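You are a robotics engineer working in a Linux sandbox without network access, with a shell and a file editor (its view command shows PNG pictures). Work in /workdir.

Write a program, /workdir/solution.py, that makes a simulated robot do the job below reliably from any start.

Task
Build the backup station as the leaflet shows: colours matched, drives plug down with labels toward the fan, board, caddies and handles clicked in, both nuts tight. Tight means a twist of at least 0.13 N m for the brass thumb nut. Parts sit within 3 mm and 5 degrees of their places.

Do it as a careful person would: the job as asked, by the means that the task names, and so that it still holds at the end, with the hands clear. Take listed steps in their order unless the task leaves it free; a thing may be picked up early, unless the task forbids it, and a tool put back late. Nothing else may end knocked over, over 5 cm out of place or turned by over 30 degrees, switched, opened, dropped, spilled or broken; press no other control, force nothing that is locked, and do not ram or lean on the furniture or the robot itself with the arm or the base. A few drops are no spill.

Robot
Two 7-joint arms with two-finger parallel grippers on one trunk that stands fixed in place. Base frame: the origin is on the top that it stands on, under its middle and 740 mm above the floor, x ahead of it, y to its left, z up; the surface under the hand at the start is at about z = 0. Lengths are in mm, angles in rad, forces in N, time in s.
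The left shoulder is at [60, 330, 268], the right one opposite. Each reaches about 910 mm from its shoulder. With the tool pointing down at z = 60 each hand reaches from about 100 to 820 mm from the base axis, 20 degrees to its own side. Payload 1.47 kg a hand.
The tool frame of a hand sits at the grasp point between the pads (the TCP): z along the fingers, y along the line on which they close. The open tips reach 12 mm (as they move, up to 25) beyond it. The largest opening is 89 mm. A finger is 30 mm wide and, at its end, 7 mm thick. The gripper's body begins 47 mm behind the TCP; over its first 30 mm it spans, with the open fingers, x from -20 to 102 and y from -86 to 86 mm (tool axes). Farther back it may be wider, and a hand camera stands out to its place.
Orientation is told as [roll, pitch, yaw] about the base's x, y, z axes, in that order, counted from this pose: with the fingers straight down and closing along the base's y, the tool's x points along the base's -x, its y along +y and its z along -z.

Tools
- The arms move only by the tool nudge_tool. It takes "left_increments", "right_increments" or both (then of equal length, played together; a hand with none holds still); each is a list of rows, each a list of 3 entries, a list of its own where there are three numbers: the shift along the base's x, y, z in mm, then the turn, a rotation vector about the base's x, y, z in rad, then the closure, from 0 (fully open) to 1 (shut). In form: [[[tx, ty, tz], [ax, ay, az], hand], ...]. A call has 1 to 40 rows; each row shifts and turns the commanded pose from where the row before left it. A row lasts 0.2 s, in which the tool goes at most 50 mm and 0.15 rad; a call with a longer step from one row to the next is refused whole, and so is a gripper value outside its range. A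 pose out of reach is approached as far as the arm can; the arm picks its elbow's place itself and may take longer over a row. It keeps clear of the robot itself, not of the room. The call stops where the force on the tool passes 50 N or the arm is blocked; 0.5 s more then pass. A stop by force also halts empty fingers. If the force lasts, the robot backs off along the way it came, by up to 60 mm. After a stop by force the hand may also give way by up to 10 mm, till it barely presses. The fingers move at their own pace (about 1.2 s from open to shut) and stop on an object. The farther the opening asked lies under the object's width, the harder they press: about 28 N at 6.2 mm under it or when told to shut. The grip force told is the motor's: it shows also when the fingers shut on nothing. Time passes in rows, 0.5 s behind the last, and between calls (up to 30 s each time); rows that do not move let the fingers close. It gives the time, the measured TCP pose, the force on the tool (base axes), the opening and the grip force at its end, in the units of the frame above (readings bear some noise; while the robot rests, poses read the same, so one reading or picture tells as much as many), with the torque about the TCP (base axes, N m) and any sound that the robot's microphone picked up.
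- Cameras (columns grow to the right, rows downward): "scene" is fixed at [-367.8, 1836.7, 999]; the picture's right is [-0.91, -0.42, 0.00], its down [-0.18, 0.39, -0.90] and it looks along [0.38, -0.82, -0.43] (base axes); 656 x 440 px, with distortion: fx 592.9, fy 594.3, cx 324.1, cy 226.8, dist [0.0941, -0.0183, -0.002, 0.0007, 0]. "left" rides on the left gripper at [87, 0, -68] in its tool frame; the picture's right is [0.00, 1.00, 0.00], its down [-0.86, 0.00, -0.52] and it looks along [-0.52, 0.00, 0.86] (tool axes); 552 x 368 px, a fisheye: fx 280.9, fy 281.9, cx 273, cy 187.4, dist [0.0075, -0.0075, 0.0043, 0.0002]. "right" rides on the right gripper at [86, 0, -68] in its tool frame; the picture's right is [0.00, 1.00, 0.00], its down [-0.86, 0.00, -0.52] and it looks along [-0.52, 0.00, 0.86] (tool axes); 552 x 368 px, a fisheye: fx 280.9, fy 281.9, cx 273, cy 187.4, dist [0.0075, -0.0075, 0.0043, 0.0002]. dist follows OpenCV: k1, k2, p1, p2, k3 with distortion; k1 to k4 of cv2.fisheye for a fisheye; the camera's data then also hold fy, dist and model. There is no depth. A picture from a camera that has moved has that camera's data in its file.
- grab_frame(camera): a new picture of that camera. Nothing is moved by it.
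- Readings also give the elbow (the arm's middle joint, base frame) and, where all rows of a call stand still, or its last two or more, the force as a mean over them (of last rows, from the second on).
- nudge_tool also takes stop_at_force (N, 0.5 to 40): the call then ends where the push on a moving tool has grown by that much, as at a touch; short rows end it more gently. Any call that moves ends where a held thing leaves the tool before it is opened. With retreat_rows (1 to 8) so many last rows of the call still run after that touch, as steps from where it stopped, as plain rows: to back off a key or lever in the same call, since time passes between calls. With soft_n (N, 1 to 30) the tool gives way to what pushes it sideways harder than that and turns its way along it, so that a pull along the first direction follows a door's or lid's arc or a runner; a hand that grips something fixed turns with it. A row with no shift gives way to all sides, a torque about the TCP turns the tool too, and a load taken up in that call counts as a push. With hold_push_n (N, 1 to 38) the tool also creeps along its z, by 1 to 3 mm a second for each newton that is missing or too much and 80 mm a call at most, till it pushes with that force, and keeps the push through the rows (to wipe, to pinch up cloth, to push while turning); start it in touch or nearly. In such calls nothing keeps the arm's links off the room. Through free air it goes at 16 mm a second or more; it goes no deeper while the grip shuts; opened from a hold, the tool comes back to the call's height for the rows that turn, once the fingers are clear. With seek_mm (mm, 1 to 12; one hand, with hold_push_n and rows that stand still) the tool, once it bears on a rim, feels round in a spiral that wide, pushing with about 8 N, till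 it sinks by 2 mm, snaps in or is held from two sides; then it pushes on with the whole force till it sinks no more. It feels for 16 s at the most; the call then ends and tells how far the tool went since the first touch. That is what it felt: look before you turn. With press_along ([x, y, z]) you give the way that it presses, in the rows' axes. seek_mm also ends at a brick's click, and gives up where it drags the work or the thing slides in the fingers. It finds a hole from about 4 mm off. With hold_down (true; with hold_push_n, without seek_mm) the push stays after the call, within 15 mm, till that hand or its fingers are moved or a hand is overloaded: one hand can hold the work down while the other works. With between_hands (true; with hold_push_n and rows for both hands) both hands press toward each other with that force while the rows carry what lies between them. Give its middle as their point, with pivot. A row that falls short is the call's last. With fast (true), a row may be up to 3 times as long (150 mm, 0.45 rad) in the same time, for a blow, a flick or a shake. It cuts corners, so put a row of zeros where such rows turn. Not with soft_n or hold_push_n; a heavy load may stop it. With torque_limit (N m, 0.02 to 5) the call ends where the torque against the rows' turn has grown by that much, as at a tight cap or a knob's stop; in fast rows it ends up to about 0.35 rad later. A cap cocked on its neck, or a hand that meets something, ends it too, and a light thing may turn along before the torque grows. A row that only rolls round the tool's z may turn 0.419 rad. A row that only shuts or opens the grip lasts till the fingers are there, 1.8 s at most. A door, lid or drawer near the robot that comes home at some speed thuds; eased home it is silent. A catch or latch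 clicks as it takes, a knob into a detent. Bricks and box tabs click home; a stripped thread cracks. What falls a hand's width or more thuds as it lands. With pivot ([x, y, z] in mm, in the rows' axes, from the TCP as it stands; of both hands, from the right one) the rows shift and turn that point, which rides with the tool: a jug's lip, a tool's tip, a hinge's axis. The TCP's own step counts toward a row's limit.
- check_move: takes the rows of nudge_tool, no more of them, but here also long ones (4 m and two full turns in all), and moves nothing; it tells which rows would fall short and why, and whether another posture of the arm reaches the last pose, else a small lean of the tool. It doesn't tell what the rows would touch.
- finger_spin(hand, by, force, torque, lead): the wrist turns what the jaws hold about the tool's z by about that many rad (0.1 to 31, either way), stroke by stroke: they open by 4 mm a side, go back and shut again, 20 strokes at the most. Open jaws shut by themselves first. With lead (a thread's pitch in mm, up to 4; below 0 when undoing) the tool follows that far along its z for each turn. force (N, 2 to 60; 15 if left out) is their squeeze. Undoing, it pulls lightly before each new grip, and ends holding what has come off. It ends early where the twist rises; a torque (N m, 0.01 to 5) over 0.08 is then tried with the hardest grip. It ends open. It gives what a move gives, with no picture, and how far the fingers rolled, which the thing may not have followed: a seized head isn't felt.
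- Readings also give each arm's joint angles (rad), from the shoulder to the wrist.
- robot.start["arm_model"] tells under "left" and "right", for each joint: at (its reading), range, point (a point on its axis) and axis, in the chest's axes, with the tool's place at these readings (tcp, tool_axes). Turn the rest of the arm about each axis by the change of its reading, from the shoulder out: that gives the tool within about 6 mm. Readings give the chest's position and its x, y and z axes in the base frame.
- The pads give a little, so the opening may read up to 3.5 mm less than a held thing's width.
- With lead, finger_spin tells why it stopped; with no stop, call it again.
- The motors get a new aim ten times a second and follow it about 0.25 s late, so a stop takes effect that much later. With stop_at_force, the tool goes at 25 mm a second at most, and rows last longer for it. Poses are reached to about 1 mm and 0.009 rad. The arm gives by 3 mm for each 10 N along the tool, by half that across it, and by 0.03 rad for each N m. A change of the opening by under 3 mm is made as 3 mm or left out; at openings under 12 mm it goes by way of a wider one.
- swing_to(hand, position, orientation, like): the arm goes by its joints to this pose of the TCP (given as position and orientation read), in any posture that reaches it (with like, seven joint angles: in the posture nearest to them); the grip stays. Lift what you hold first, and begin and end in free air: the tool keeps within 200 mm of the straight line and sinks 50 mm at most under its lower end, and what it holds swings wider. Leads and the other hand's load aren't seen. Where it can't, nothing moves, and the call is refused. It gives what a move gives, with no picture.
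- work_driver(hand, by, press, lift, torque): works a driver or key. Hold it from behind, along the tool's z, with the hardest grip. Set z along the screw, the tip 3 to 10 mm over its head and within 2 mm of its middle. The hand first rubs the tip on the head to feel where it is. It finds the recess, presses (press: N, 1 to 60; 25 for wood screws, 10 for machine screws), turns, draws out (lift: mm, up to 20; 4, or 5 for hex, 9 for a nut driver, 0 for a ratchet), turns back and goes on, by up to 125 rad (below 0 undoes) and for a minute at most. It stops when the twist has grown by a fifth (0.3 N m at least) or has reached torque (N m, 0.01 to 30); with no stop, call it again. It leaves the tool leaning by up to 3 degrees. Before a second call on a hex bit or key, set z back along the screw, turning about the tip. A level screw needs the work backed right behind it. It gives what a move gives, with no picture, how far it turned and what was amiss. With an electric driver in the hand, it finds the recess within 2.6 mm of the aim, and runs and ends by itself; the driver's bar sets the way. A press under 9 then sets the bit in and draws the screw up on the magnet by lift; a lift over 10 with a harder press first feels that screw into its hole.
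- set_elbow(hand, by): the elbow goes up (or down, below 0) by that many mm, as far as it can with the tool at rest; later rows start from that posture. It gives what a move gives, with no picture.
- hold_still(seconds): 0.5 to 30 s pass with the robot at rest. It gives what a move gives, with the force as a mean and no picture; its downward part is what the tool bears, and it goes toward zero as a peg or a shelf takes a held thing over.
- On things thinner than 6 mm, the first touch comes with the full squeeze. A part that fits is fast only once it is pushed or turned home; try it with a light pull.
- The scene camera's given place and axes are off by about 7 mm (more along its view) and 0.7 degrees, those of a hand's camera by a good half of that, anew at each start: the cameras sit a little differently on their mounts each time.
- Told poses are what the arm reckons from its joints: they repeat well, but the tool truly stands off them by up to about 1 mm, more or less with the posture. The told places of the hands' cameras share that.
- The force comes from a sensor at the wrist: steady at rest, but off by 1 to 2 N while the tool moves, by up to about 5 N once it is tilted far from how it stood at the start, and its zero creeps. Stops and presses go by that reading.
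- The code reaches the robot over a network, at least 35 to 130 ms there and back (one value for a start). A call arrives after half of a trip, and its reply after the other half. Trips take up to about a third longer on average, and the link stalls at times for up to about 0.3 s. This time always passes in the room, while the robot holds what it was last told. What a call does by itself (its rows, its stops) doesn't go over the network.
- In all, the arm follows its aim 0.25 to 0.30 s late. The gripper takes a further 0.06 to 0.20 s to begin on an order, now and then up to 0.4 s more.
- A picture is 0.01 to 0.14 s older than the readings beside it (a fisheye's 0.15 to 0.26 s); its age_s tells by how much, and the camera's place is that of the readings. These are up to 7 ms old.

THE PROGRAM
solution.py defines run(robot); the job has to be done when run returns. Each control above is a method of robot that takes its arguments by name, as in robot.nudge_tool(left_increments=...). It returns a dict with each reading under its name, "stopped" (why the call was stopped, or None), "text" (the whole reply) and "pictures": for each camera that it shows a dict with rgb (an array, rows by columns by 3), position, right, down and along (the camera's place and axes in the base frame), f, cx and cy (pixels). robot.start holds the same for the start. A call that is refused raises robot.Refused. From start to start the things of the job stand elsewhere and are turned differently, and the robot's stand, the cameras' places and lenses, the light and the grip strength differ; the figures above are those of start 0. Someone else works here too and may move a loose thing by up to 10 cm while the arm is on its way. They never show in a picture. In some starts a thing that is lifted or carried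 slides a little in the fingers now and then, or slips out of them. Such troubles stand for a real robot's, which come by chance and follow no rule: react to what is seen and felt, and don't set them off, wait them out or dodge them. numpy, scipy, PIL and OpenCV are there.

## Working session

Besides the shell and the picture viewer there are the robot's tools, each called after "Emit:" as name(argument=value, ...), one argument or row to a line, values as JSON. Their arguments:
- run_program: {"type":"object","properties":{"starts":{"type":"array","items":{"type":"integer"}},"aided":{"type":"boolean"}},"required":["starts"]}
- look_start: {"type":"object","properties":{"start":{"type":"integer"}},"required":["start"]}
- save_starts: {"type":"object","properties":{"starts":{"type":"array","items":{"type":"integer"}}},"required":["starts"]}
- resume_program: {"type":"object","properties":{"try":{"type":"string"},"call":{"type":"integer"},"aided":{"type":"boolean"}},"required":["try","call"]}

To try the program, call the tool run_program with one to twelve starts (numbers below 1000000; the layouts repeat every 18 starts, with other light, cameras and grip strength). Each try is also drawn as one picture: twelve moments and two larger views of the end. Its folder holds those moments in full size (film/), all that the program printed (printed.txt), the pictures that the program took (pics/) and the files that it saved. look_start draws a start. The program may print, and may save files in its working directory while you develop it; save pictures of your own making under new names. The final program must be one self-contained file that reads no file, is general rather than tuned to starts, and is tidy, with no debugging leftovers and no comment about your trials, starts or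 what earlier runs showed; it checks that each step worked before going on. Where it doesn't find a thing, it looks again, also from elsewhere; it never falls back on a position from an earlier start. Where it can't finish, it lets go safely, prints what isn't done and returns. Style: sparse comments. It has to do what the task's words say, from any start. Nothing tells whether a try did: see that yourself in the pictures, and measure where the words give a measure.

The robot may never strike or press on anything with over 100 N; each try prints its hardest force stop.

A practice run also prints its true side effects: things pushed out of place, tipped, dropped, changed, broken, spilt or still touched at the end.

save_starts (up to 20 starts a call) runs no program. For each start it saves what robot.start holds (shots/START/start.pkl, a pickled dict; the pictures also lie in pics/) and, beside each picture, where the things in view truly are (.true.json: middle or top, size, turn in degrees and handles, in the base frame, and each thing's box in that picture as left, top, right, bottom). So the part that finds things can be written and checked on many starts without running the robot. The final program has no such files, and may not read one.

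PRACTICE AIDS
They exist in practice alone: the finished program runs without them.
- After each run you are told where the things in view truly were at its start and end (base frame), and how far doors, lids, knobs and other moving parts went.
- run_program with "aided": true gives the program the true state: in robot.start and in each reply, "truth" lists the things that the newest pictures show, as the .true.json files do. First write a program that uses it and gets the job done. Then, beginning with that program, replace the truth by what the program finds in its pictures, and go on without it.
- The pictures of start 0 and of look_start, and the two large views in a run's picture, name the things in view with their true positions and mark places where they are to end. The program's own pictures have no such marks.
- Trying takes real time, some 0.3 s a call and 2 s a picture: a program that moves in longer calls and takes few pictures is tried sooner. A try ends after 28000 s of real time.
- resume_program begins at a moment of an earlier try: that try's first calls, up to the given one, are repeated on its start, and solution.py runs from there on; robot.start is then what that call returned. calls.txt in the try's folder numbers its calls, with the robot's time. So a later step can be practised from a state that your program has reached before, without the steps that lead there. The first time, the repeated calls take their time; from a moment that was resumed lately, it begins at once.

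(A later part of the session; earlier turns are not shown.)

```bash
cd /workdir/dev; cat src/g_bench.py; sed -n 1,200p src/h_job.py
```

```text
# ---------------------------------------------------------------- looking round

def footprint(kind, pose):
    """The spot on the bench under a thing, with y along its width."""
    middle = apply(pose, [(kind.low + kind.high) / 2])[0]
    return shift(*middle[:2]) @ turn(z=np.arctan2(-pose[0, 1], pose[1, 1]))


def above(tool, opening, tips=CLEAR):
    """The tool drawn back along its fingers till their tips are at a height."""
    return tool @ shift(z=(tips - tool[2, 3]) / tool[2, 2] - tip_reach(opening))


class Bench:
    """Looks for the parts and keeps track of the housing."""

    def __init__(self, rig):
        self.rig, self.views, self.emptied, self.standing = rig, [], [], []
        self.housing, self.shape, self.filled = None, HOUSING, 0
        for hand in HANDS:
            picture = rig.robot.start["pictures"][hand]
            rig.mount[hand] = mount_from_fingers(rig.view(hand, picture))
            self.views.append(rig.view(hand, picture))
        rig.obstacles.update(find_walls(self.views))
        rig.find_parking()

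    def peer(self, poses, hands=HANDS):
        """A view from whichever of the poses is easiest to take."""
        cost, hand, pose = min(((self.rig.plan(hand, [pose])[0] + apart(pose, self.rig.tool(hand))[0] / 500, hand, pose)
                                for hand in hands for pose in poses), key=lambda option: option[0])
        if cost == np.inf:
            return []
        self.rig.rise(hand)
        self.rig.reach(hand, [pose])
        return [self.rig.look(hand)]

    def survey(self, sweep=0):
        end = -750
        if "side wall" in self.rig.obstacles:
            wall, half = self.rig.obstacles["side wall"]
            face = wall @ shift(x=-half[0] - 150)
            end = max(end, face[1, 3] + (face[0, 3] - 400) * face[0, 0] / face[1, 0])
        columns = np.linspace(end, 450, int((450 - end) / 300) + 2 + sweep)
        rows = ((490, 0.3), (270, 0.1)) if sweep % 2 == 0 else ((620, 0.4), (400, 0.3), (230, 0.3))
        seen = []
        for hand, own in (("left", columns[columns > -60]), ("right", columns[columns <= -60][::-1])):
            for k, y in enumerate(own):
                for x, pitch in rows[::(-1) ** k]:
                    for inward in (0, 40, 80):
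                        views = self.peer([shift(x, y + inward, 330) @ turn(z=PI) @ turn(y=pitch) @ TOOL_DOWN], [hand])
                        if views:
                            seen += views
                            break
        self.views, self.emptied = seen or self.views, []

    def find_housing(self):
        for sweep in range(3):
            self.survey(sweep)
            for merit, pose in sightings(self.views, CASE, count=4)[:1]:
                note("housing", merit, pose)  #D
                if merit > 0.35:
                    self.place_housing(max((pose, pose @ turn(z=PI)), key=lambda way: marks_shown(self.views, way)))
                    self.rig.obstacles.update(find_leaflet(self.views, pose))
                    return
        raise Trouble("the housing was not found")

    def place_housing(self, pose):
        self.housing = pose = shift(*pose[:2, 3]) @ turn(z=heading(pose))
        self.rig.obstacles["housing"] = block(pose, -112, 112, -45, 45, 0, self.shape.boxes[0, 2, 1])
        long, wide = (35, 7) if self.shape is CLOSED else (86, 39)
        self.rig.obstacles["contents"] = block(pose, -long, long, -wide, wide, 0, self.filled)
        for side in (-1, 1):
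            self.rig.obstacles[f"stud {side}"] = block(pose @ shift(side * STUD), -4, 4, -4, 4, RIM, RIM + 35)

    def fill_housing(self, height):
        self.filled, self.shape = height, CLOSED if height > RIM + 30 else HOUSING
        self.place_housing(self.housing)

    def map_racks(self):
        """Notes the parts that stand in the racks, and the piece of rack under each."""
        for kind in (BOARD, FILTER, FAN, DRIVE, *CADDIES.values()):
            found = self.candidates(kind, self.views, weakest=0.4)
            row = [pose for pose in found if abs((inv(found[0]) @ pose)[[1, 1], [0, 3]] / (0.15, 12)).max() < 1]
            for pose in row[:5 if kind is DRIVE else 1]:
                if all(apart(pose, known)[0] > 15 for _, known in self.standing):
                    self.rig.obstacles[f"rack {len(self.standing)}"] = block(footprint(kind, pose), *RACK.boxes.ravel())
                    self.standing.append((kind, pose))
        note("racks", [pose[:2, 3].round() for _, pose in self.standing])  #D

    def calibrate(self, hand):
        poses = [self.housing @ turn(z=k * PI / 2) @ shift(15, 0, 230 - k % 2 * 40) @ TOOL_DOWN for k in range(4)]
        poses.sort(key=lambda pose: heading(pose))
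        views = [view for pose in poses for view in self.peer([pose], [hand])]
        if len(views) >= 2:
            mount, housing, share = mount_from_housing(views, self.housing)
            note("calibrate", hand, len(views), share, inv(self.housing) @ housing)  #D
            if share > 0.55:
                self.rig.mount[hand] = mount
                self.place_housing(housing)
                for view in self.views:
                    view.pose = view.tool @ self.rig.mount[view.hand]

    def follow_housing(self, view, blockers=()):
        """Measures the housing anew in a close view."""
        for scale in (1, 3, 8):
            steps = lattice(span(5 * scale, scale ** 0.5), span(5 * scale, scale ** 0.5), [0], [0], [0], span(0.03 * scale, 0.01 * scale ** 0.5))
            pose, share = locate([view], self.shape, self.housing, steps, (2, 2, 0.8, 0.002, 0.002, 0.01), blockers=blockers, keep=2)
            note("  housing", share, inv(self.housing) @ pose)  #D
            if share > (0.28 if self.shape is CLOSED else 0.42):
                return self.place_housing(pose)
        raise Trouble("the housing is not where it was")

    def both_faces(self, kind, pose, hand):
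        """Views of a standing part from either side, and its pose with x out of the label or heat sink."""
        spots = [shift(55, -10) @ turn(z=-PI / 2), shift(55, 10) @ turn(z=PI / 2), shift(-25) @ turn(z=PI)]
        views = []
        for face in (pose, pose @ turn(z=PI)):
            poses = [above(face @ spot @ TOOL_DOWN, 0) for spot in spots]
            views += self.peer(poses[:2], [hand]) or self.peer(poses)
        if len(views) < 2:
            raise Trouble("its faces cannot be seen")
        pose = settle(views, kind, footprint(kind, pose), 8)[0]
        faces = (pose, pose @ turn(z=PI))
        marks = [front_mark(view, kind, face) for view, face in zip(views, faces)]
        note("  front", marks)  #D
        return views, faces[np.argmax(marks)]

    def candidates(self, kind, views, plan=None, weakest=0.7):
        plan = plan or Plan((430, self.housing[1, 3]), (430, 530 if kind.rests is RACKED else 650), 3)
        found = [(merit, pose) for merit, pose in sightings(views, kind, plan) if merit > 0.2
                 and (abs((inv(self.housing) @ footprint(kind, pose))[:2, 3]) > (112, 45)).any()]
        note("  candidates", [(merit, pose[:2, 3]) for merit, pose in found[:5]])  #D
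        if views is self.views:
            found = [(merit, pose) for merit, pose in found if merit > 0.45 * found[0][0]
                     and all(apart(pose, old)[0] > 20 for old in self.emptied)]
        return [pose for merit, pose in found if merit > weakest * found[0][0]]

    def look_round(self, kind, pose, hand):
        """Where a fresh view from high above shows a thing that is not at its old place."""
        spot = shift(*pose[:2, 3])
        views = self.peer([spot @ turn(z=yaw) @ shift(0, 0, 330) @ turn(y=0.3) @ TOOL_DOWN for yaw in span(PI, PI / 4)], [hand])
        return self.candidates(kind, views, Plan(pose[:2, 3], (200, 200), 2.5))[:1] if views else []

    def free_spots(self, kind, hand):
        """Footprints on the bare bench between the arms, the roomiest first."""
        for y in (self.housing[1, 3] / 2 + 220, self.housing[1, 3] / 2 - 60):
            self.views += self.peer([shift(270, y, 330) @ turn(z=PI) @ turn(y=0.1) @ TOOL_DOWN], [hand])
        hits, seen = tint_share(self.views[-2:], "table", BENCH.at(0))
        taken = BENCH.morph((hits < 0.5) | (hits < 0.45 * seen), cv2.MORPH_OPEN, 9)
        room = cv2.distanceTransform(np.uint8(~taken), cv2.DIST_L2, 5) * BENCH.step
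        spots = twists(lattice(range(200, 460, 20), range(-300, 320, 20), [0], [0], [0], span(PI, PI / 4)[1:]))
        spine = apply(spots, lattice([0], span(kind.high[1], kind.high[1] / 3), [0]))[..., :2]
        room = lookup(room, (spine - BENCH.xy[0, 0])[..., ::-1] / BENCH.step).min(1) - kind.patch[0] / 2
        merit = np.minimum(room, 40) - 0.05 * norm(spots[:, :2, 3] - (330, 0))
        found = []
        for k in np.argsort(-merit):
            if room[k] > 12 and len(found) < 16 and all(np.greater(apart(spots[k], spot), (70, 0.5)).any() for spot in found):
                found.append(spots[k])
        return found
# ---------------------------------------------------------------- the job

HOUSING_PARTS = ("housing", "contents", "stud 1", "stud -1")
FACES, EDGES = (-PI / 2, PI / 2), (0, PI)
LEANS = span(0.75, 0.1)
PITCH, FIRST_TURN, TIGHT = 1.0, 4.8, 0.2


class Grasp:
    """A way to hold a part: the tool's pose on it, the width between the pads, and the opening beforehand.

    One that is not direct only serves to move the part to a better place."""

    def __init__(self, yaw, tips, width, aside=0.0, frame=np.eye(4), lean=0.0, direct=True, cost=0.0, spare=15):
        corner = 15 * np.sign(lean)
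        self.pose = (frame @ turn(z=yaw) @ shift(aside + corner - np.clip(45 * lean, -11, 11), 0, tips) @ turn(y=lean)
                     @ shift(-corner, 0, tip_reach(width)) @ TOOL_DOWN)
        self.width, self.opening, self.direct, self.cost = width, min(width + spare, 88.9), direct, cost


class Step:
    """A part, how it is held, and its seat in the housing.

    mouth is the height at which it meets its guides; below the height lowest, the fingers would wedge."""

    def __init__(self, name, kind, hold, seat, lowest, push, mouth=RIM, keyed=False, clicks=False, looks=(CLEAR,)):
        self.name, self.kind, self.lowest, self.push = name, kind, lowest, push
        self.mouth, self.keyed, self.clicks, self.looks = mouth, keyed, clicks, looks
        self.grasps = [Grasp(yaw, *hold[1:]) for yaw in hold[0]]
        if kind.rests is RACKED:
            asides = hold[3:] or ((0,) if kind is DRIVE else (0, -16, 16))
            self.other_grasps = [Grasp(yaw, hold[1] + up, hold[2], aside, cost=2 + up / 3)
                                 for yaw, up, aside in lattice(hold[0], (0, 7), asides)]
        elif kind is NUT:
            self.other_grasps = [Grasp(yaw, *hold[1:], lean=lean, direct=False, spare=9)
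                                 for yaw, lean in lattice(np.arange(32) * PI / 16, LEANS)]
        else:
            self.other_grasps = [Grasp(yaw, *hold[1:], lean=lean, direct=False) for yaw in hold[0] for lean in LEANS]
        self.seats = [seat @ turn(z=yaw) for yaw in ([0] if keyed else hold[0] if kind is NUT else EDGES)]


def leaflet_steps():
    steps = [Step("board", BOARD, (FACES, 84, 10, 16), shift(-80.5, 0, 10), 101.5, 44, keyed=True, clicks=True),
             Step("dust filter", FILTER, (FACES, 81, 6, 16), shift(83, 0, 10), 101.5, 13),
             Step("fan", FAN, (FACES, 63, 15), shift(60, 0, 24.5), 102, 13)]
    steps += [Step(f"{colour} caddy", CADDIES[colour], (FACES, 65, 15), shift(u, 0, 10), 97 if colour == "blue" else 85, 44,
                   clicks=True) for colour, u in BAYS.items()]
    steps += [Step(f"drive in the {colour} caddy", DRIVE, (EDGES, 82, 70), shift(u, 0, 14), 104.5, 25, 102, keyed=True)
              for colour, u in BAYS.items()]
    steps += [Step(f"{colour} handle", HANDLES[colour], (FACES, 8, 15), shift(u, 0, 103), 116, 44, 114, clicks=True,
                   looks=(CLEAR, 55)) for colour, u in BAYS.items()]
    steps += [Step("lid", LID, (FACES, 27, 14, -18), shift(z=RIM) @ turn(z=PI / 2), RIM, 13, RIM + 13, looks=(230,))]
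    return steps + [Step(f"nut at the {end} end", NUT, (np.arange(8) * PI / 4, 1.5, 17.5), shift(u, 0, RIM + 25.5), RIM, 3,
                         RIM + 35, looks=(CLEAR, 40)) for end, u in (("board", -STUD), ("fan", STUD))]


def upright(pose):
    return pose[2, 2] > 0.7


def bench_grasps(kind, pose):
    """Grasps for a part that lies on the bench: by its ends, and for a handle also across its bar."""
    frame = inv(pose) @ footprint(kind, pose)
    grasps = [Grasp(yaw, 2, 2 * kind.high[1], aside, frame, cost=abs(aside) / 5) for yaw in EDGES for aside in (0, -10, 10)]
    grasps += [Grasp(yaw, 2, 2 * kind.high[1], 0, frame, lean, False) for yaw in EDGES for lean in LEANS]
    if kind.shape is HANDLE_SHAPE:
        x, _, z = apply(inv(frame), [(0, 0, 15.5)])[0]
        width = 15 if abs(pose[2, 2]) > 0.7 else 7
        grasps += [Grasp(yaw, max(z - 8, 1.5), width, 0, frame @ shift(x), lean, False) for yaw in FACES for lean in LEANS]
    return grasps


class Held:
    """A part in a hand, its pose in the tool's frame, and where it came from."""

    def __init__(self, hand, kind, grasp, seen, origin):
        self.hand, self.kind, self.width, self.origin = hand, kind, grasp.width, origin
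        self.taken = inv(grasp.pose)
        # The pads centre and square the part; only its place between them stays as it was.
        self.taken = twist(offset(seen @ grasp.pose) * (1, 0, 1, 0, 1, 0)) @ self.taken
        self.pose, self.direct = self.taken, grasp.direct

    def balls(self):
        centres = apply(self.pose, cells(self.kind.low, self.kind.high, 20))
        return np.c_[centres, np.full(len(centres), 10)]


class Job:
    def __init__(self, robot):
        self.rig = Rig(robot)
        self.bench = Bench(self.rig)
        self.missed, self.held, self.last_seen, self.placed_by = [], None, None, None

    def seat_path(self, kind, grasp_pose, seat):
        """From beside the housing, where the part shows against the bench, to its seat."""
        home, across = self.bench.housing @ seat, self.bench.housing[:3, 1]
        over, aside = shift(z=CLEAR + 5 - home[2, 3]) @ home @ grasp_pose, 125 if kind is LID else 0 if kind is NUT else 90
        path = [shift(*(-aside * np.sign(across[0]) * across)) @ over, over, home @ grasp_pose]
        return path + [path[-1] @ turn(z=roll) for roll in (FIRST_TURN / 2, FIRST_TURN) if kind is NUT]

    def best_seat(self, step, hand, grasp_pose, width):
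        costs = [self.rig.plan(hand, self.seat_path(step.kind, grasp_pose, seat), width, HOUSING_PARTS)[0] for seat in step.seats]
        return min(costs), step.seats[np.argmin(costs)]

    def onward_cost(self, step, pose, hand, grasp):
        """The cost of bringing a part so taken to its seat, by the other hand if it is lying."""
        if upright(pose):
            return self.best_seat(step, hand, grasp.pose, grasp.width)[0]
        if grasp.pose[2, 0] > 0.5:
            return np.inf
        return min(self.best_seat(step, other_hand(hand), way.pose, way.width)[0] for way in step.grasps)

    def choose(self, step, pose, views=()):
        """The easiest hand and grasp for a part, if there is any."""
        grasps = step.grasps + step.other_grasps if upright(pose) else bench_grasps(step.kind, pose)
        ranked = [(grasp.cost + 6 * (1 + (pose @ grasp.pose)[2, 2]) + 12 * (not grasp.direct), grasp) for grasp in grasps]
        least, choice = np.inf, None
        for base, grasp in sorted(ranked, key=lambda option: option[0]):
            if base + 1 > least:
                break
            tool = pose @ grasp.pose
            leeway = self.rig.leeway(tool, grasp.opening)
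            base += max(3 - leeway / 2, 0) if leeway > 0 else np.inf
            base += sum(4 + 4 * (apart(tool, old)[0] < 5) for old in self.missed if abs(tool[:3, 1] @ old[:3, 1]) > 0.95)
            if base < least and step.kind.high[2] < 30:
                base += 150 * crowding(views, tool, grasp.opening)
            for hand in HANDS * bool(base + 1 < least):
                hover = above(tool, grasp.opening, step.looks[0])
                cost = base + self.rig.plan(hand, [hover, tool], grasp.opening, ["table"])[0]
                cost += np.minimum(apart(hover, above(self.rig.tool(hand), grasp.opening, step.looks[0])), (100, 1)) @ (0.003, 0.3)
                if cost < least and grasp.direct:
                    cost += self.onward_cost(step, pose, hand, grasp)
                if cost < least:
                    least, choice = cost, (hand, grasp)
        note("  choice", least, choice and (choice[0], choice[1].direct, choice[1].cost))  #D
        return choice

    def confirm(self, step, pose):
        """Brings a hand over a part; gives the choice of grasp, and the pose that the hand's camera shows, if any."""
        rig, kind, views = self.rig, step.kind, []
        for _ in range(5):
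            choice, informed = self.choose(step, pose, views), bool(views)
            if not choice:
                break
            hand, grasp = choice
            if not views and (step.keyed or len(kind.rests) > 1 and upright(pose)):
                views, pose = self.bench.both_faces(kind, pose, hand)
                continue
            rig.rise(hand)
            rig.grip(hand, grasp.opening)
            rig.reach(hand, [above(pose @ grasp.pose, grasp.opening, step.looks[0]), pose @ grasp.pose], ["table"])
            for tips in step.looks:
                if tips < step.looks[0]:
                    rig.go(hand, above(pose @ grasp.pose, grasp.opening, tips))
                views.append(rig.look(hand))
                found, there = examine(views, kind, pose)
                if not there:
                    return choice, None
                found = min((found @ turn(z=yaw) for yaw in EDGES), key=lambda way: apart(pose, way)[1])
                change, pose = apart(pose, found), found
                crowded = kind.high[2] < 30 and crowding(views, pose @ grasp.pose, grasp.opening) > 0.015
                if change[0] > 6 or change[1] > 0.15 or crowded and not informed:
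                    break
            else:
                return choice, pose
        return choice, None

    def approach(self, step):
        bench = self.bench
        for sweep in range(3):
            if sweep:
                bench.survey(sweep)
            for old in [self.last_seen] * (self.last_seen is not None) + bench.candidates(step.kind, bench.views)[:3]:
                choice, pose = self.confirm(step, old)
                if choice and pose is None:
                    for moved in bench.look_round(step.kind, old, choice[0]):
                        choice, pose = self.confirm(step, moved)
                self.last_seen = pose
                if pose is not None:
                    bench.emptied += [old, pose]
                    return choice, pose
        raise Trouble("it was not found within reach")

    def take(self, hand, kind, grasp, pose, origin):
        if abs(self.rig.grip(hand, 0) - grasp.width) > 3.5:
            note("  missed", self.rig.opening(hand))  #D
            self.rig.grip(hand, grasp.opening)
            raise Trouble("the fingers missed it")
        self.held = Held(hand, kind, grasp, inv(self.rig.tool(hand)) @ pose, origin)
        self.rig.load[hand] = self.held.balls()
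        note("  taken", self.rig.last["t"], self.rig.opening(hand), self.held.taken @ grasp.pose)  #D

    def let_go(self, held, spare):
        self.rig.grip(held.hand, self.rig.opening(held.hand) + spare)
        self.rig.load[held.hand] = np.zeros((0, 4))
        if held is self.held:
            self.held = None

    def fetch(self, step):
        rig, kind = self.rig, step.kind
```

```bash
cd /workdir/dev; sed -n 200,500p src/h_job.py
```

```text
        rig, kind = self.rig, step.kind
        (hand, grasp), pose = self.approach(step)
        target = pose @ grasp.pose
        top = apply(pose, lattice(*zip(kind.low, kind.high)))[:, 2].max()
        self.missed.append(target)
        rig.go(hand, above(target, grasp.opening, top + 8 + 15 * abs(target[2, 0])))
        rig.go(hand, target, 4, stop_at_force=5)
        rig.trim(hand, target)
        self.take(hand, kind, grasp, pose, pose)
        self.missed = []
        if kind.rests is RACKED:
            rig.obstacles[f"rack of the {step.name}"] = block(footprint(kind, pose), *RACK.boxes.ravel())
            rig.go(hand, shift(z=25) @ rig.tool(hand), 6)
        elif not grasp.direct:
            rig.go(hand, above(rig.tool(hand), grasp.width))
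        rig.rise(hand)

    def can_put(self, pose):
        target = pose @ inv(self.held.pose)
        return self.rig.plan(self.held.hand, [shift(z=CLEAR) @ target, target], skip=["table"])[0] < np.inf

    def put_down(self, pose):
        """Sets the held part on the bench or in its rack."""
        rig, held, hand = self.rig, self.held, self.held.hand
        target = pose @ inv(held.pose)
        rig.reach(hand, [shift(z=CLEAR) @ target, target], ["table"])
        rig.go(hand, shift(z=35) @ target)
        rig.zero(hand)
        rig.sink(hand, 38, 3, 3)
        if rig.height(hand) > target[2, 3] + 12:
            raise Trouble("something is in the way where it was to be put down")
        self.last_seen = shift(z=target[2, 3] - rig.height(hand)) @ rig.tool(hand) @ held.pose
        self.let_go(held, 12)
        rig.rise(hand)

    def relocate(self, step):
        """Moves the held part to a free place from which it can be taken in a better way."""
        held = self.held
        rest = inv(footprint(held.kind, held.origin)) @ held.origin
        for spot in self.bench.free_spots(held.kind, other_hand(held.hand)):
            if self.can_put(spot @ rest):
                choice = self.choose(step, spot @ rest)
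                if choice and choice[1].direct:
                    note("  relocate", spot)  #D
                    return self.put_down(spot @ rest)
        raise Trouble("there is no free place to turn it round")

    def hand_over(self, step):
        """Passes a part that was picked up lying to the other hand, which takes it by its top."""
        rig, held, options = self.rig, self.held, []
        giver, taker = held.hand, other_hand(held.hand)
        toward = np.sign(rig.arms[taker].shoulder[1]) * PI / 2
        for yaw, flip in itertools.product((-0.5, 0, 0.5), EDGES):
            pose = shift(320, 0, 270) @ turn(z=toward + yaw) @ turn(y=PI / 4 * (1 + max(held.pose[2, 2], 0))) @ turn(z=flip)
            if (pose @ inv(held.pose))[2, 2] < 0.2:
                cost = rig.plan(giver, [pose @ inv(held.pose)])[0]
                for grasp in step.grasps:
                    path = [pose @ grasp.pose @ shift(z=-80), pose @ grasp.pose]
                    options.append((cost + rig.plan(taker, path, grasp.opening, [giver])[0], pose, grasp, path))
        _, pose, grasp, path = min(options, key=lambda option: option[0])
        rig.rise(taker)
        rig.reach(giver, [pose @ inv(held.pose)])
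        rig.grip(taker, grasp.opening)
        rig.reach(taker, path, skip=[giver])
        expected, views = rig.tool(giver) @ held.pose, []
        for back in (35, 0):
            views.append(rig.look(taker))
            steps = lattice(span(6, 1), span(3, 1), span(6, 2), [0], [0], [0])
            pose, share = locate(views, held.kind.shape, expected, steps, (1.5, 1.5, 1.5, 0.008, 0.03, 0.008), 3)
            note("  offered", share, inv(expected) @ pose)  #D
            rig.go(taker, pose @ grasp.pose @ shift(z=-back), 12, **({} if back else {"stop_at_force": 6}))
        self.take(taker, held.kind, grasp, pose, None)
        self.let_go(held, 20)
        rig.go(taker, rig.tool(taker) @ shift(z=-80))

    def foot(self):
        return (self.rig.tool(self.held.hand) @ self.held.pose)[2, 3]

    def feed(self, part, depth):
        """Lowers the held part from a pose until its foot is at a depth, feeling for the way in."""
        rig, held, hand = self.rig, self.held, self.held.hand
        length = held.pose[2, 3] - PADS[2, 3]
        tall = length > 50
        offsets = lattice(span(3.4, 1.7), span(12.5, 2.5) if tall else span(3.4, 1.7))
        doubt = norm(offsets * (1.6 if tall else 1.1, 1))
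        for _ in range(11):
            aside, doubt[doubt.argmin()] = offsets[doubt.argmin()], np.inf
            # A foot that is far off has swung there about the pads.
            lean = tall * (aside - np.clip(aside, -1.7, 1.7)) / length
            goal = part @ shift(*aside) @ turn(lean[1], -lean[0]) @ inv(held.pose)
            rig.go(hand, goal, 10)
            rig.trim(hand, goal, held.pose[:3, 3])
            rig.zero(hand)
            if rig.lower(hand, self.foot() - depth, 1.5, (3, 6, 9)):
                return
            corner = rig.lever(hand, rig.tool(hand) @ held.pose)[1]
            note("  stuck", aside, self.foot(), corner)  #D
            if tall and abs(corner) > 20:
                doubt += 3 * ((offsets[:, 1] - aside[1]) * corner >= 0)
            rig.bear(hand, 0)
            rig.go(hand, shift(z=4) @ rig.tool(hand), 10)
            part = shift(z=self.foot() - part[2, 3]) @ part
        raise Trouble("it does not go in")

    def line_up(self, step):
        """Carries the held part to just above its seat, and gives the seat's pose as seen on the way."""
        rig, held, hand, kind = self.rig, self.held, self.held.hand, self.held.kind
        seat = self.best_seat(step, hand, inv(held.pose), held.width)[1]
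        rig.reach(hand, self.seat_path(kind, inv(held.pose), seat), skip=HOUSING_PARTS)
        views = []
        for height in (None, CLEAR, step.mouth + 14):
            if height:
                rig.go(hand, shift(z=height - seat[2, 3]) @ self.bench.housing @ seat @ inv(held.pose), 12)
            views.append(rig.look(hand))
            kept, slid = (pose_in_hand(views, kind, guess) for guess in (held.taken, slide_in_hand(views, kind, held.taken)))
            held.pose, share = slid if slid[1] > kept[1] + 0.03 else kept
            note("  in hand", share, inv(PADS) @ held.pose @ inv(held.taken) @ PADS)  #D
            if height and kind is not LID:
                self.bench.follow_housing(views[-1], [(kind.shape, rig.tool(hand) @ held.pose)])
        return self.bench.housing @ seat

    def insert(self, step):
        rig, held, hand = self.rig, self.held, self.held.hand
        home = self.line_up(step)
        floor, mouth = home[2, 3], home[2, 3] + step.mouth - step.seats[0][2, 3]
        if held.kind is NUT:
            self.start_thread(home)
            self.let_go(held, 6)
            self.placed_by = hand
            return
        self.feed(shift(z=mouth + 10 - floor) @ home, max(mouth - 12, self.foot() - rig.tips(hand) + step.lowest))
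        note("  fed", inv(home) @ rig.tool(hand) @ held.pose)  #D
        rest = min(rig.tips(hand) - step.lowest, self.foot() - floor - 1)
        rig.lower(hand, rest, 5 if rest > 20 else 2, (6, 9, 13))
        note("  down", inv(home) @ rig.tool(hand) @ held.pose, rig.force(hand))  #D
        if norm(rig.force(hand)) > 2:
            rig.bear(hand, 0)
        if self.foot() > floor + max(0.55 * (mouth - floor), 9):
            raise Trouble("it jams on the way in")
        self.let_go(held, 4)
        self.placed_by = hand
        rig.go(hand, shift(z=25) @ rig.tool(hand), 5, stop_at_force=4)
        rig.rise(hand)

    def start_thread(self, home):
        """Sets the held nut on its stud and turns it, until a light pull shows that the thread has caught."""
        rig, held, hand = self.rig, self.held, self.held.hand
        goal = shift(z=13) @ home @ inv(held.pose)
        for _ in range(3):
            rig.go(hand, goal, 10)
            rig.trim(hand, goal, held.pose[:3, 3])
            rig.zero(hand)
            rig.sink(hand, 8, 1, 2)
            note("  touch", inv(home) @ rig.tool(hand) @ held.pose)  #D
            rig.nudge(hand, [np.zeros(6)] * 2, hold_push_n=5, seek_mm=4)
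            note("  seek", inv(home) @ rig.tool(hand) @ held.pose, rig.force(hand))  #D
            rig.bear(hand, 4)
            note("  centred", inv(home) @ rig.tool(hand) @ held.pose, rig.force(hand))  #D
            roll = np.r_[0, 0, 0, rig.tool(hand)[:3, 2] * FIRST_TURN / 16]
            rig.nudge(hand, [roll - (0, 0, PITCH * FIRST_TURN / 32 / PI, 0, 0, 0)] * 16, torque_limit=0.12)
            note("  rolled", inv(home) @ rig.tool(hand) @ held.pose, rig.force(hand), rig.joints(hand))  #D
            rig.bear(hand, -4)
            note("  pulled", inv(home) @ rig.tool(hand) @ held.pose, rig.force(hand))  #D
            if rig.force(hand)[2] < -2:
                rig.bear(hand, 0)
                return
            rig.go(hand, shift(z=4) @ rig.tool(hand))
            rig.nudge(hand, [-roll] * 16)
        raise Trouble("its thread does not catch")

    def tighten(self, step, hand):
        rig = self.rig
        if rig.tips(hand) > step.mouth:
            grasp = Grasp(0, 5, 17.5)
            seat = self.best_seat(step, hand, grasp.pose, grasp.opening)[1]
            path = self.seat_path(NUT, grasp.pose, seat)
            rig.grip(hand, grasp.opening)
            rig.reach(hand, path, skip=HOUSING_PARTS)
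            rig.go(hand, path[2], 4, stop_at_force=5)
        for _ in range(5):
            stopped = rig.call("finger_spin", hand=hand, by=25, lead=PITCH, torque=TIGHT) or ""
            note("  spin", rig.tips(hand) - step.seats[0][2, 3], rig.force(hand), rig.opening(hand), stopped)  #D
            if stopped:
                break
        rig.grip(hand, 30)
        rig.rise(hand)
        if "torque" not in stopped:
            raise Trouble("it did not come tight")

    def press_home(self, step, hand):
        """Presses on a part with shut fingers and checks by touch that it stands at its right height."""
        rig, kind = self.rig, step.kind
        home = self.bench.housing @ step.seats[0]
        top = home[2, 3] + (79.5 if kind.shape is CADDY_SHAPE else kind.high[2])
        tools = [home @ turn(z=yaw) @ TOOL_DOWN for yaw in (FACES if kind is FAN else EDGES)]
        paths = [[above(tool, 0), above(tool, 0, top)] for tool in tools]
        path = min(paths, key=lambda path: rig.plan(hand, path, 0, HOUSING_PARTS)[0])
        rig.grip(hand, 0)
        rig.reach(hand, path, skip=HOUSING_PARTS)
        rig.zero(hand)
        if not rig.sink(hand, rig.tips(hand) - top - 6, 5, 3):
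            rig.sink(hand, 12, 1.5, 3)
        note("  touch", rig.tips(hand) - top)  #D
        for push in (13, 25, 35, 44):
            if push <= step.push and (push < 30 or rig.tips(hand) < top + 5) and "snap" not in rig.heard:
                rig.press(hand, push, top - 4)
                note("  push", push, rig.force(hand), rig.tips(hand) - top)  #D
        rig.bear(hand, 3)
        proud = rig.tips(hand) - top
        note("  proud", proud, rig.force(hand), rig.heard)  #D
        rig.rise(hand)
        rig.look(hand)  #D
        if abs(proud) > 3 or step.clicks and "snap" not in rig.heard:
            raise Trouble("it does not go home")

    def recover(self):
        """Brings the hands back into free air after a trouble, and notes whether the part is still held."""
        rig, held = self.rig, self.held
        rig.call("hold_still", seconds=1.5)
        if held and abs(rig.opening(held.hand) - held.width) > 3.5:
            note("  lost", rig.last["t"], rig.opening(held.hand), rig.tool(held.hand) @ held.pose)  #D
            self.held = None
        for hand in HANDS:
            if not self.held or self.held.hand != hand:
                rig.load[hand] = np.zeros((0, 4))
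            rig.rise(hand, pace=8)
            rig.look(hand)  #D

    def attempt(self, step):
        for _ in range(3):
            if not (self.held or self.placed_by):
                self.fetch(step)
            if self.held and not self.held.direct:
                self.relocate(step)
        if self.held:
            if self.held.pose[2, 2] > -0.7:
                self.hand_over(step)
            self.rig.heard = ""
            self.insert(step)
        elif not self.placed_by:
            raise Trouble("it cannot be taken in a way that leads to its seat")
        if step.kind is NUT:
            self.tighten(step, self.placed_by)
        self.press_home(step, self.placed_by)
        if step.kind is LID:
            self.bench.shape = CLOSED
            self.bench.place_housing(self.bench.housing)

    def install(self, step):
        note("==", step.name)  #D
        self.missed, self.last_seen, self.placed_by, self.rig.refused = [], None, None, []
        for _ in range(5):
            try:
                return self.attempt(step)
            except Trouble as trouble:
                print(f"{step.name}: {trouble}; trying again")
                note("  TROUBLE", str(trouble)[:200])  #D
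                self.recover()
        self.attempt(step)

    def withdraw(self):
        """Sets down what is still held and brings both hands clear."""
        for _ in range(3):
            try:
                self.recover()
                if self.held:
                    self.put_back()
                for hand in HANDS:
                    self.rig.park(hand)
                return
            except Trouble as trouble:
                print(f"withdrawing: {trouble}")

    def put_back(self):
        held, pose = self.held, self.held.origin
        held.origin = None
        if pose is None:
            poses = [spot @ held.kind.rests[0] for spot in self.bench.free_spots(held.kind, other_hand(held.hand))]
            pose = next((pose for pose in poses if self.can_put(pose)), None)
        if pose is None:
            raise Trouble("there is no free place to put the part down")
        self.put_down(pose)


def run(robot):
    job, steps = Job(robot), leaflet_steps()
    try:
        job.bench.find_housing()
        for hand in HANDS:
            job.bench.calibrate(hand)
        while steps:
            job.install(steps[0])
            print(f"{steps.pop(0).name}: done")
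    except Trouble as trouble:
        print(f"Stopped because {trouble}. Not done: {', '.join(step.name for step in steps)}.")
    job.withdraw()
```

```bash
cd /workdir/dev; cat hook_log.py hook_a.py; echo ------; cat f4.py; echo ------; grep -n "def paint" -A22 f2.py; echo -----; cat f1.py; echo ----; cat state.py; cat rs st lg
```

```text
import pickle, os, re, json, traceback
LOG={'n':0,'rig':None}
def fmt(x):
    if isinstance(x,np.ndarray) and x.shape==(4,4): o=offset(x); return '<%.1f %.1f %.1f|%.0f %.0f %.0f>'%(*o[:3],*(o[3:]*1000))
    if isinstance(x,(np.ndarray,list,tuple)): return '['+' '.join(fmt(y) for y in x)+']'
    if isinstance(x,(float,np.floating)): return '%.2f'%x if abs(x)<10 else '%.1f'%x
    return str(x)
def note(*a):
    r=LOG['rig']; s='%4.0f c%d p%d '%(r.last['t'] if r else 0,LOG.get('c',0),LOG['n']-1)+' '.join(fmt(x) for x in a)
    open('log.txt','a').write(s+'\n')
def record(rig,hand,picture):
    p=dict(picture); p['rgb']=cv2.imencode('.png',np.asarray(p['rgb'],np.uint8))[1]
    with open('views.pkl','ab') as f: pickle.dump((hand,p,rig.tool(hand),rig.mount[hand],rig.opening(hand),LOG.get('extra',lambda:None)()),f)
    LOG['n']+=1; LOG['c']=LOG.get('c',0)+1
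def trace(rig,name,a):
    LOG['rig']=rig; LOG['c']=LOG.get('c',0)+1; l=rig.last
    x={k:v for k,v in l.items() if not k.startswith(('left_','right_','chest')) and k not in('t','text','truth','pictures','arm_model','stops so far','head pan, tilt') and 'allow' not in k and 'in row' not in k and v}
    if 'stopped' in x: x['stopped']=x['stopped'].split('):')[-1].split(';')[0][:70]
    if 'as much as' in x.get('stopped',''): del x['stopped']
    if x: note('    !',name,x)
def run(robot):
    k0,k1=0,99
    if RESUME:
        d,k0,k1=RESUME; d='/workdir/runs/'+d; job=Job.__new__(Job); job.rig=r=Rig.__new__(Rig); job.bench=b=Bench.__new__(Bench)
        rd,vs,b.housing,b.emptied,c=pickle.load(open(d+'/state%d.pkl'%k0,'rb')); r.__dict__.update(rd); r.robot=robot; r.last=robot.start; LOG['c']=c
        r.arms={h:Arm(rd['start'],h) for h in HANDS}; b.rig=r; job.held=None; b.shape=CLOSED if k0>15 else HOUSING; b.views=[]
        for x in vs: v=View.__new__(View); v.__dict__.update(x); v.rgb=v.rgb.astype(np.float32); v.free=v.free.astype(np.float32); v.hsv=cv2.cvtColor(v.rgb,cv2.COLOR_RGB2HSV); b.views.append(v)
    else:
        job=Job(robot); b=job.bench; job.rig.start={k:robot.start[k] for k in ('arm_model','chest position')}
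    LOG['extra']=lambda:(b.housing,job.held and (job.held.taken,job.held.pose))
    try:
        if not RESUME:
            b.find_housing()
            for h in ('left','right'): b.calibrate(h)
        for k,s in list(enumerate(leaflet_steps()))[k0:k1+1]:
            vs=[dict(v.__dict__,rgb=v.rgb.astype(np.float16),free=v.free>0,hsv=0,masks={}) for v in b.views]
            pickle.dump(({k:v for k,v in job.rig.__dict__.items() if k not in ('robot','arms','last')},vs,b.housing,b.emptied,LOG['c']),open('state%d.pkl'%k,'wb'))
            job.install(s)
        note('ALL DONE')
    except Exception: note('FAILED',traceback.format_exc()[-700:])
    try: job.withdraw()
    except Exception: note('FAILED',traceback.format_exc()[-700:])
RESUME=None
------
from f2 import *
def news(view, kind, bare, racks, others):
    was_bare = np.zeros(view.free.shape, np.uint8)
    column, row = np.clip(np.rint(view.project(bare)), 0, np.array(was_bare.shape[::-1]) - 1).astype(int).T
    was_bare[row, column] = 1
    was_bare = cv2.erode(cv2.dilate(was_bare, np.ones((5, 5))), np.ones((9, 9)))
    paint(was_bare, view, racks, 1)
    paint(was_bare, view, others, 0)
    ground = np.maximum(view.mask("table"), view.mask("wood"))
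    own = view.mask(kind.tint) if kind.tint in BAYS else np.maximum(view.free*(view.hsv[...,1]<0.25), view.mask("blue")*(kind is BOARD))*(1-ground)
    own = cv2.dilate(own*np.maximum(was_bare,0.5*(kind.tint in BAYS)).astype(np.float32), np.ones((3, 3)))
    ground = cv2.erode(ground, np.ones((3, 3)))
    slope = norm(np.dstack([cv2.Sobel(view.rgb,-1,*k) for k in ((0,1),(1,0))]))/4/(0.08+0.3*norm(view.rgb))
    edge = cv2.GaussianBlur(np.tanh(2*slope),(0,0),1)
    return own*(0.5+edge) - 1.5*ground

def setup(j,vs,o,kind):
    b=j.bench
    if not b.standing: b.map_racks()
    st=[(k,p) for k,p in b.standing if apart(p,o)[0]>20]
    racks=[block(footprint(k,p),-40,40,-65,65,0,26) for k,p in b.standing]
    others=[block(p,*np.c_[k.low-1,k.high+1].ravel()) for k,p in st]+[j.rig.obstacles['housing']]
    bare=BENCH.at(0)[bare_table(b.views)[0]]
    return [news(v,kind,bare,racks,others) for v in vs],st

def stray(vs,N,kind,last,blockers,dice):
    plan=Plan(last[:2,3],(230,230),2.5); grid=np.stack([plan.at(z) for z in np.arange(-2.5,140,2.5)],2).astype(np.float32)
    ev=sum(lookup(n,v.project(grid)) for v,n in zip(vs,N))/len(vs); ev[...,0]=-2
    middle = (kind.low + kind.high) / 2; shape=kind.shape.moved(shift(*-middle))
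    inner=np.vstack([cells(*box.T, 8) for box in shape.boxes])
    points=np.vstack([dice.permutation(shape.points)[:110],dice.permutation(inner)[:20]])
    def merit(poses):
        cell = np.clip(np.rint((apply(poses, points) - grid[0,0,0]) / 2.5), 0, np.array(ev.shape) - 1).astype(int)
        return ev[cell[..., 0], cell[..., 1], cell[..., 2]].mean(-1)-norm(poses[...,:2,3]-last[:2,3])/1500
    n=30000; found=[]
    def anywhere(z): return twists(dice.uniform((-200,-200,z[0],0,0,-PI),(200,200,z[1],0,0,PI),(n,6))+np.r_[last[:2,3],0,0,0,0])
    fams=[last@shift(*middle)@twists(dice.normal((0,0,10,0,0,0),(12,12,8,.35,.35,.06),(n,6))),
          anywhere((kind.high[0],kind.high[0]+3))@turn(y=PI/2),
          anywhere((39,50))@twists(np.outer(dice.integers(4,size=n),(0,0,0,PI/2,0,0))),
          anywhere((10,60))@twists(dice.normal(0,(0,0,0,0,2,0),(n,6)))@twists(np.outer(dice.integers(4,size=n),(0,0,0,PI/2,0,0)))]
    out=[]
    for f,poses in enumerate(fams):
        for count, size in ((150, 7), (120, 5), (100, 4), (80, 3), (60, 2), (50, 1.5), (40, 1), (40, 0.7)):
            poses = poses[np.argsort(-merit(poses))[:count]]
            steps = np.vstack([np.zeros(6), dice.normal(0, (size,) * 3 + (size / 35,) * 3, (80, 6))*(dice.random((80,6))<0.6)])
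            trials = poses[:, None] @ twists(steps)
            poses = trials[np.arange(len(poses)), merit(trials).argmax(1)]
        found=[]
        for pose in poses[np.argsort(-merit(poses))]:
            if all(np.greater(apart(pose, old),(4,0.12)).any() for old in found): found.append(pose)
        for p in found[:4]:
            q,s=fit(vs,shape,p,(3,3,3,.06,.06,.06),(5,4,3,2,1.5),blockers); out.append((s+0.5*merit(q),s,merit(q),q@shift(*-middle),f))
    return sorted(out,key=lambda x:-x[0])
if __name__=='__main__':
  sol.note=lambda *a:0; ims=[]; res=[]
  for n,(d,s,vs,j,o,x) in enumerate(cases()):
    if (n<20)!=int(sys.argv[1]): continue
    N,st=setup(j,vs,o,s.kind); t=time.time(); bl=[(k.shape,p) for k,p in st if apart(p,o)[0]<200]+[(RACK,footprint(k,p)) for k,p in j.bench.standing if apart(p,o)[0]<200]+[(HOUSING,j.bench.housing)]
    F=stray(vs,N,s.kind,o,bl,np.random.default_rng(0)); m=(s.kind.low+s.kind.high)/2; _,sh,me,p,f=F[0]
    print(n,d[0][9:],s.name[:6],x and x.get('tilt',0),'| f%d share %.2f merit %.2f err %d tilt %d'%(f,sh,me,norm(apply(p,[m])[0]-x['centre']) if x else -1,np.degrees(np.arccos(p[2,2]))),'%.0fs'%(time.time()-t),flush=True)
    res.append((n,[draw(v,[(s.kind.shape,p,bl)],3,size=200) for v in vs[:2]]))
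  pickle.dump(res,open('/tmp/r%s.pkl'%sys.argv[1],'wb'))
------
2:def paint(mask, view, boxes, value):
3-    for pose, half in boxes:
4-        for middle in cells(-half, half, 45):
5-            corners = apply(pose, middle + lattice(*[(-1, 1)] * 3) * half / (half // 22.5 + 1))
6-            cv2.fillConvexPoly(mask, cv2.convexHull(np.rint(view.project(corners)).astype(np.int32)), value)
7-
8-def news(view, bare, racks, others):
9-    """1 where a view shows something in place of bare bench or rack, -1 where it shows these."""
10-    was_bare = np.zeros(view.free.shape, np.uint8)
11-    column, row = np.clip(np.rint(view.project(bare)), 0, np.array(was_bare.shape[::-1]) - 1).astype(int).T
12-    was_bare[row, column] = 1
13-    was_bare = cv2.erode(cv2.dilate(was_bare, np.ones((5, 5))), np.ones((9, 9)))
14-    paint(was_bare, view, racks, 1)
15-    paint(was_bare, view, others, 0)
16-    ground = np.maximum(view.mask("table"), view.mask("wood"))
17-    return cv2.morphologyEx(was_bare * (view.free - ground), cv2.MORPH_OPEN, np.ones((3, 3))) - ground
18-
19-def setup(j,vs,o):
20-    b=j.bench; b.standing=[]; b.map_racks(); st=[(k,p) for k,p in b.standing if apart(p,o)[0]>20]
21-    racks=[block(footprint(k,p),-40,40,-65,65,0,26) for k,p in b.standing]
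22-    others=[block(p,*np.c_[k.low-2,k.high+2].ravel()) for k,p in st]+[j.rig.obstacles['housing']]
23-    bare=BENCH.at(0)[bare_table(b.views)[0]]
24-    return [news(v,bare,racks,others) for v in vs],st
-----
from drops import *
import sys
def ground_share(views, points):
    return tint_share(views, "table", points)[0] + tint_share(views, "wood", points)[0] * (points[..., 2] > RACK_TOP)

def stray_poses(views, before, emptied, kind, near, dice):
    axes = [near[0] + span(220, 4), near[1] + span(220, 4), np.arange(-4, 150, 4)]
    grid = np.stack(np.meshgrid(*axes, indexing="ij"), -1)
    vacant = ground_share(before, grid) > 0.7
    for pose in emptied:
        vacant |= (abs(apply(inv(pose), grid) - (0, 0, 70)) < (28, 60, 50)).all(-1)
    hits, seen = tint_share(views, kind.tint, grid)
    ground = np.minimum(ground_share(views, grid), 2)
    tinted = hits / np.maximum(seen, 1) if kind.tint in BAYS else 1
    evidence = (vacant * tinted * np.minimum(seen / 3, 1) * (1 - np.minimum(ground, 1)) - 0.5 * ground).astype(np.float32)
    evidence[..., 0] = -2
    middle = (kind.low + kind.high) / 2
    points = dice.permutation(kind.shape.points)[:120] - middle

    def merit(poses):
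        cell = np.clip(np.rint((apply(poses, points) - grid[0, 0, 0]) / 4), 0, np.array(evidence.shape) - 1).astype(int)
        return evidence[cell[..., 0], cell[..., 1], cell[..., 2]].mean(-1)

    weight = np.maximum(cv2.blur(np.maximum(evidence, 0), (9, 9)), 0).ravel().astype(float) ** 2 + 1e-9
    places = grid.reshape(-1, 3)[dice.choice(len(weight), 20000, p=weight / weight.sum())]
    poses = twists(np.c_[places, Rotation.from_quat(dice.normal(size=(len(places), 4))).as_rotvec()])
    for count, size in ((300, 10), (300, 8), (200, 6), (200, 5), (120, 4), (120, 3), (80, 2), (80, 1.5), (80, 1)):
        poses = poses[np.argsort(-merit(poses))[:count]]
        steps = np.vstack([np.zeros(6), dice.normal(0, (size,) * 3 + (size / 35,) * 3, (60, 6))])
        trials = poses[:, None] @ twists(steps)
        poses = trials[np.arange(len(poses)), merit(trials).argmax(1)]
    found = []
    for pose in poses[np.argsort(-merit(poses))]:
        if all(apart(pose, old)[0] > 8 or abs(pose[:3, 0] @ old[:3, 0]) < 0.98 for old in found):
            found.append(pose)
    return [(merit(p),p @ shift(*-middle)) for p in found[:5]]
def cases():
    S=leaflet_steps(); J={}
    for d in drops():
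        if d[1]>7 or len(d[3])<2: continue
        s=S[d[1]]; R=Run(d[0])
        if d[0] not in J: J={d[0]:job_at(d[0],0)}
        T=[x for x in eval(d[4].replace('} {','},{')) if 'caddy' not in s.name or d[1]==7 or x['name']==s.name]
        x=max(T,key=lambda x:x.get('tilt',0)-norm(np.array(x['centre'][:2])-d[2][:2,3])/50) if T else None
        yield d,s,[R[k] for k in d[3]],J[d[0]],footprint(s.kind,d[2]@shift(z=40))@RACKED[0],x
if __name__=='__main__':
  for d,s,vs,j,o,x in cases():
    t=time.time(); F=stray_poses(vs,j.bench.views,[o],s.kind,o[:2,3],np.random.default_rng(0)); m=(s.kind.low+s.kind.high)/2
    print(d[0][9:],s.name[:6],x and x.get('tilt',0),'|',*['%.2f:%d'%(q,norm(apply(p,[m])[0]-(x['centre'] if x else o[:3,3]))) for q,p in F],'%.0fs'%(time.time()-t))
----
from data import *
class Bot: pass
def job_at(run,k):
    """offline Job as it stood at the beginning of step k (arms parked)"""
    d=glob.glob('/workdir/runs/'+run)[0]; job=Job.__new__(Job); job.rig=r=Rig.__new__(Rig); job.bench=b=Bench.__new__(Bench)
    rd,vs,b.housing,b.emptied,c=pickle.load(open(d+'/state%d.pkl'%k,'rb'))[:5]; r.__dict__.update(rd)
    r.arms={h:Arm(rd['start'],h) for h in HANDS}; b.rig=r; job.held=None; job.missed=[]; b.shape=CLOSED if k>15 else HOUSING; b.views=[]; b.standing=[]; b.filled=141.5 if k>15 else 122 if k else 0; r.dice=np.random.default_rng(0)
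    for x in vs: v=View.__new__(View); v.__dict__.update(x); v.rgb=v.rgb.astype(np.float32); v.free=v.free.astype(np.float32); v.hsv=cv2.cvtColor(v.rgb,cv2.COLOR_RGB2HSV); b.views.append(v)
    r.last={}
    for h in HANDS: setq(r,h,r.parking[h]); r.last[h+'_opening']=30
    return job
def setq(r,h,q):
    T=r.arms[h].tool(np.array(q,float)); r.last[h+'_joint angles']=q; r.last[h+'_position']=T[:3,3]; r.last[h+'_orientation']=Rotation.from_matrix((T@TOOL_DOWN)[:3,:3]).as_euler('xyz')
exec(open('hook_log.py').read().split('def note')[0])
sol.note=lambda *a:print(*map(fmt,a))
def why(r,tool,opening,skip=('table','things')):
    b=hand_balls(opening); c=apply(tool,b[:,:3]); o={}
    for k in r.obstacles:
        if k not in skip:
            g=r.gaps(c,b[:,3],[x for x in r.obstacles if x!=k])
            if g.min()<3: o[k]=(round(g.min(),1),b[g.argmin()].round())
    return o
#!/bin/bash
# rs RUN first last [more hooks]: build for a resume, print the call number
r=$1; a=$2; b=$3; shift 3; ./mk hook_log.py hook_a.py "$@"; echo "RESUME=('$r',$a,$b)" >> ../solution.py; ./lg ../runs/$r | grep ' == ' | grep -F "== $(./py -c "from sol import *;print(leaflet_steps()[$a].name)")"
#!/bin/bash
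# st RUN 'step regex' : log lines of these steps
./lg ../runs/$1* | awk -v p="$2" '/ == /{on=($0~p)} on' | cut -c1-${3:-150}
#!/bin/bash
grep -E '^ *[0-9]+ c' $1/log.txt | sed -E "s/\"(right|left) joints allow[^]]*\],? ?//; s/'stops so far': '[^']*',? ?//; s/'stopped': \"stopped in row[^\"]*\",? ?//" | grep -v '{}$' | sed -E 's/^ *[0-9]+ //; s/ +/ /g; s/(\.[0-9])0/\1/g'
```

```bash
cd /workdir/dev; cat ed.py; for r in 020_start78 020_start80 020_start85; do ./lg ../runs/$r | grep ' spin ' | cut -c1-170; done; ./st 020_start87 '.' 130 | grep -B8 -m1 'no free place' ; cat hook_drop.py | head -50
```

```text
import re
def sub(f,a,b,n=1):
    p='/workdir/dev/src/'+f; s=open(p).read(); assert s.count(a)>=1,('missing',a); assert n==0 or s.count(a)==n,('count',s.count(a),a); open(p,'w').write(s.replace(a,b))
def put(f,name,text):
    """replace def/class `name` (any indent) by text"""
    p='/workdir/dev/src/'+f; s=open(p).read(); m=list(re.finditer(r'^( *)(def|class) '+name+r'\b',s,re.M)); assert len(m)==1,(name,len(m)); m=m[0]; ind=len(m[1])
    e=re.compile(r'\n+(?= {0,%d}[^ \n])'%ind).search(s,m.end()); e=e.start() if e else len(s.rstrip())
    open(p,'w').write(s[:m.start()]+text.strip('\n')+s[e:] if text.strip() else s[:m.start()]+s[e:].lstrip('\n'))
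c871 p124 spin <7.2 -1.2 1.9|17 -3 992> [-0.12 -0.31 0.13] 
c872 p124 spin <7.5 -0.3 0.3|-5 10 -2079> [-0.07 -0.11 -0.02] the twist at the wrist rose to the torque asked for
c902 p129 spin <-0.4 -1.1 1.4|-20 9 601> [-0.31 0.06 0.05] 
c903 p129 spin <1.5 0.3 -0.0|-8 -16 -2563> [-0.1 0.15 -0.08] the twist at the wrist rose to the torque asked for
c836 p118 spin <-0.4 0.7 2.8|-14 -2 812> [-0.49 -0.13 0.12] 
c837 p118 spin <-0.9 0.9 0.1|-1 3 1922> [-0.15 -0.02 -0.39] 
c838 p118 spin <-0.6 0.5 0.1|-1 -1 -1727> [-0.26 0.2 -0.55] the twist at the wrist rose to the torque asked for
c875 p123 spin <-0.9 -0.3 2.3|0 -6 622> [-0.2 0.05 0.18] 
c876 p123 spin <-0.3 0.4 0.1|13 -9 617> [-0.01 -0.01 -0.08] 
c877 p123 spin <-0.5 0.0 -0.3|-26 -2 -3025> [0.06 0.09 0.12] the twist at the wrist rose to the torque asked for
c770 p105 spin <0.7 0.5 3.4|15 -2 1133> [0.37 0.17 0.5] 
c771 p105 spin <0.1 0.2 -0.2|12 2 1124> [0.44 -0.17 0.78] 
c772 p105 spin <0.2 0.1 -0.5|0 13 -2129> [0.55 -0.12 0.43] the twist at the wrist rose to the torque asked for
c807 p110 spin <-0.6 0.2 -0.1|6 -9 1500> [-0.08 0.19 0.55] 
c808 p110 spin <0.2 0.1 -1.1|-2 -18 2271> [-0.05 0.34 -0.04] 
c809 p110 spin <0.2 0.1 -1.1|8 4 -1521> [0.05 0.48 0.06] the twist at the wrist rose to the torque asked for
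c794 p109 candidates [[0.71 [161.6 -184.7]] [0.63 [275.6 -227.3]] [0.35 [280.5 90.5]] [0.32 [342.7 79.2]] [0.23 [483.9 385.9]]]
c794 p109 choice 13.4 [left False 0.0]
c799 p110 close left - 1.0 0.9 <275.0 -228.0 -0.0|-0 -0 -0>
c802 p111 close left - 0.82 0.81 <274.6 -227.9 -0.0|-0 -0 -0>
c808 p111 taken 1325.2 16.8 <-0.6 0.0 -0.3|-0 -1 -0>
c817 p113 choice 13.2 [left False 0.0]
c817 p113 choice 13.2 [left False 0.0]
c817 p113 choice 13.2 [left False 0.0]
c817 p113 TROUBLE there is no free place to turn it round
def run(robot):
    job=Job(robot); b=job.bench; r=job.rig; r.start={k:robot.start[k] for k in ('arm_model','chest position')}
    LOG['extra']=lambda:(b.housing,None)
    b.find_housing()
    for h in HANDS: b.calibrate(h)
    b.map_racks(); S=leaflet_steps(); g=np.random.default_rng(int(abs(r.joints('left')).sum()*1000))
    for n,k in enumerate([int(g.integers(2)),2,int(g.integers(3,7)),7,int(g.integers(11,15)),15,16]):
        s=S[k]; note('==',s.name); job.missed,job.last_seen=[],None
        vs=[dict(v.__dict__,rgb=v.rgb.astype(np.float16),free=v.free>0,hsv=0,masks={}) for v in b.views]
        if n==0: pickle.dump(({k:v for k,v in r.__dict__.items() if k not in ('robot','arms','last')},vs,b.housing,b.emptied,LOG['c']),open('state0.pkl','wb'))
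        try:
            job.fetch(s); held=job.held; h=held.hand
            r.go(h,shift(z=-g.uniform(0,90))@r.tool(h)@turn(y=g.normal(0,0.03)))
            note('  drop',k,r.tool(h)@held.pose); at=r.tool(h)[:2,3]
            job.let_go(held,6); r.call('hold_still',seconds=1.5); r.rise(h); r.grip(h,88)
            for yaw in (PI,PI/2,-PI/2,0):
                b.peer([shift(*at)@turn(z=yaw+d)@shift(-40,0,260)@TOOL_DOWN for d in (-0.5,0,0.5)],[h])
            t=robot.grab_frame(camera='scene').get('truth') or []
            note('  truth',[x for x in (t if isinstance(t,list) else t['things']) if norm(np.array(x['centre'][:2])-at)<200 and s.name.split()[-1 if k!=7 else 0] in x['name']])
        except Exception: note('FAILED',traceback.format_exc()[-300:]); job.recover()
        if job.held: break
    job.withdraw()
```

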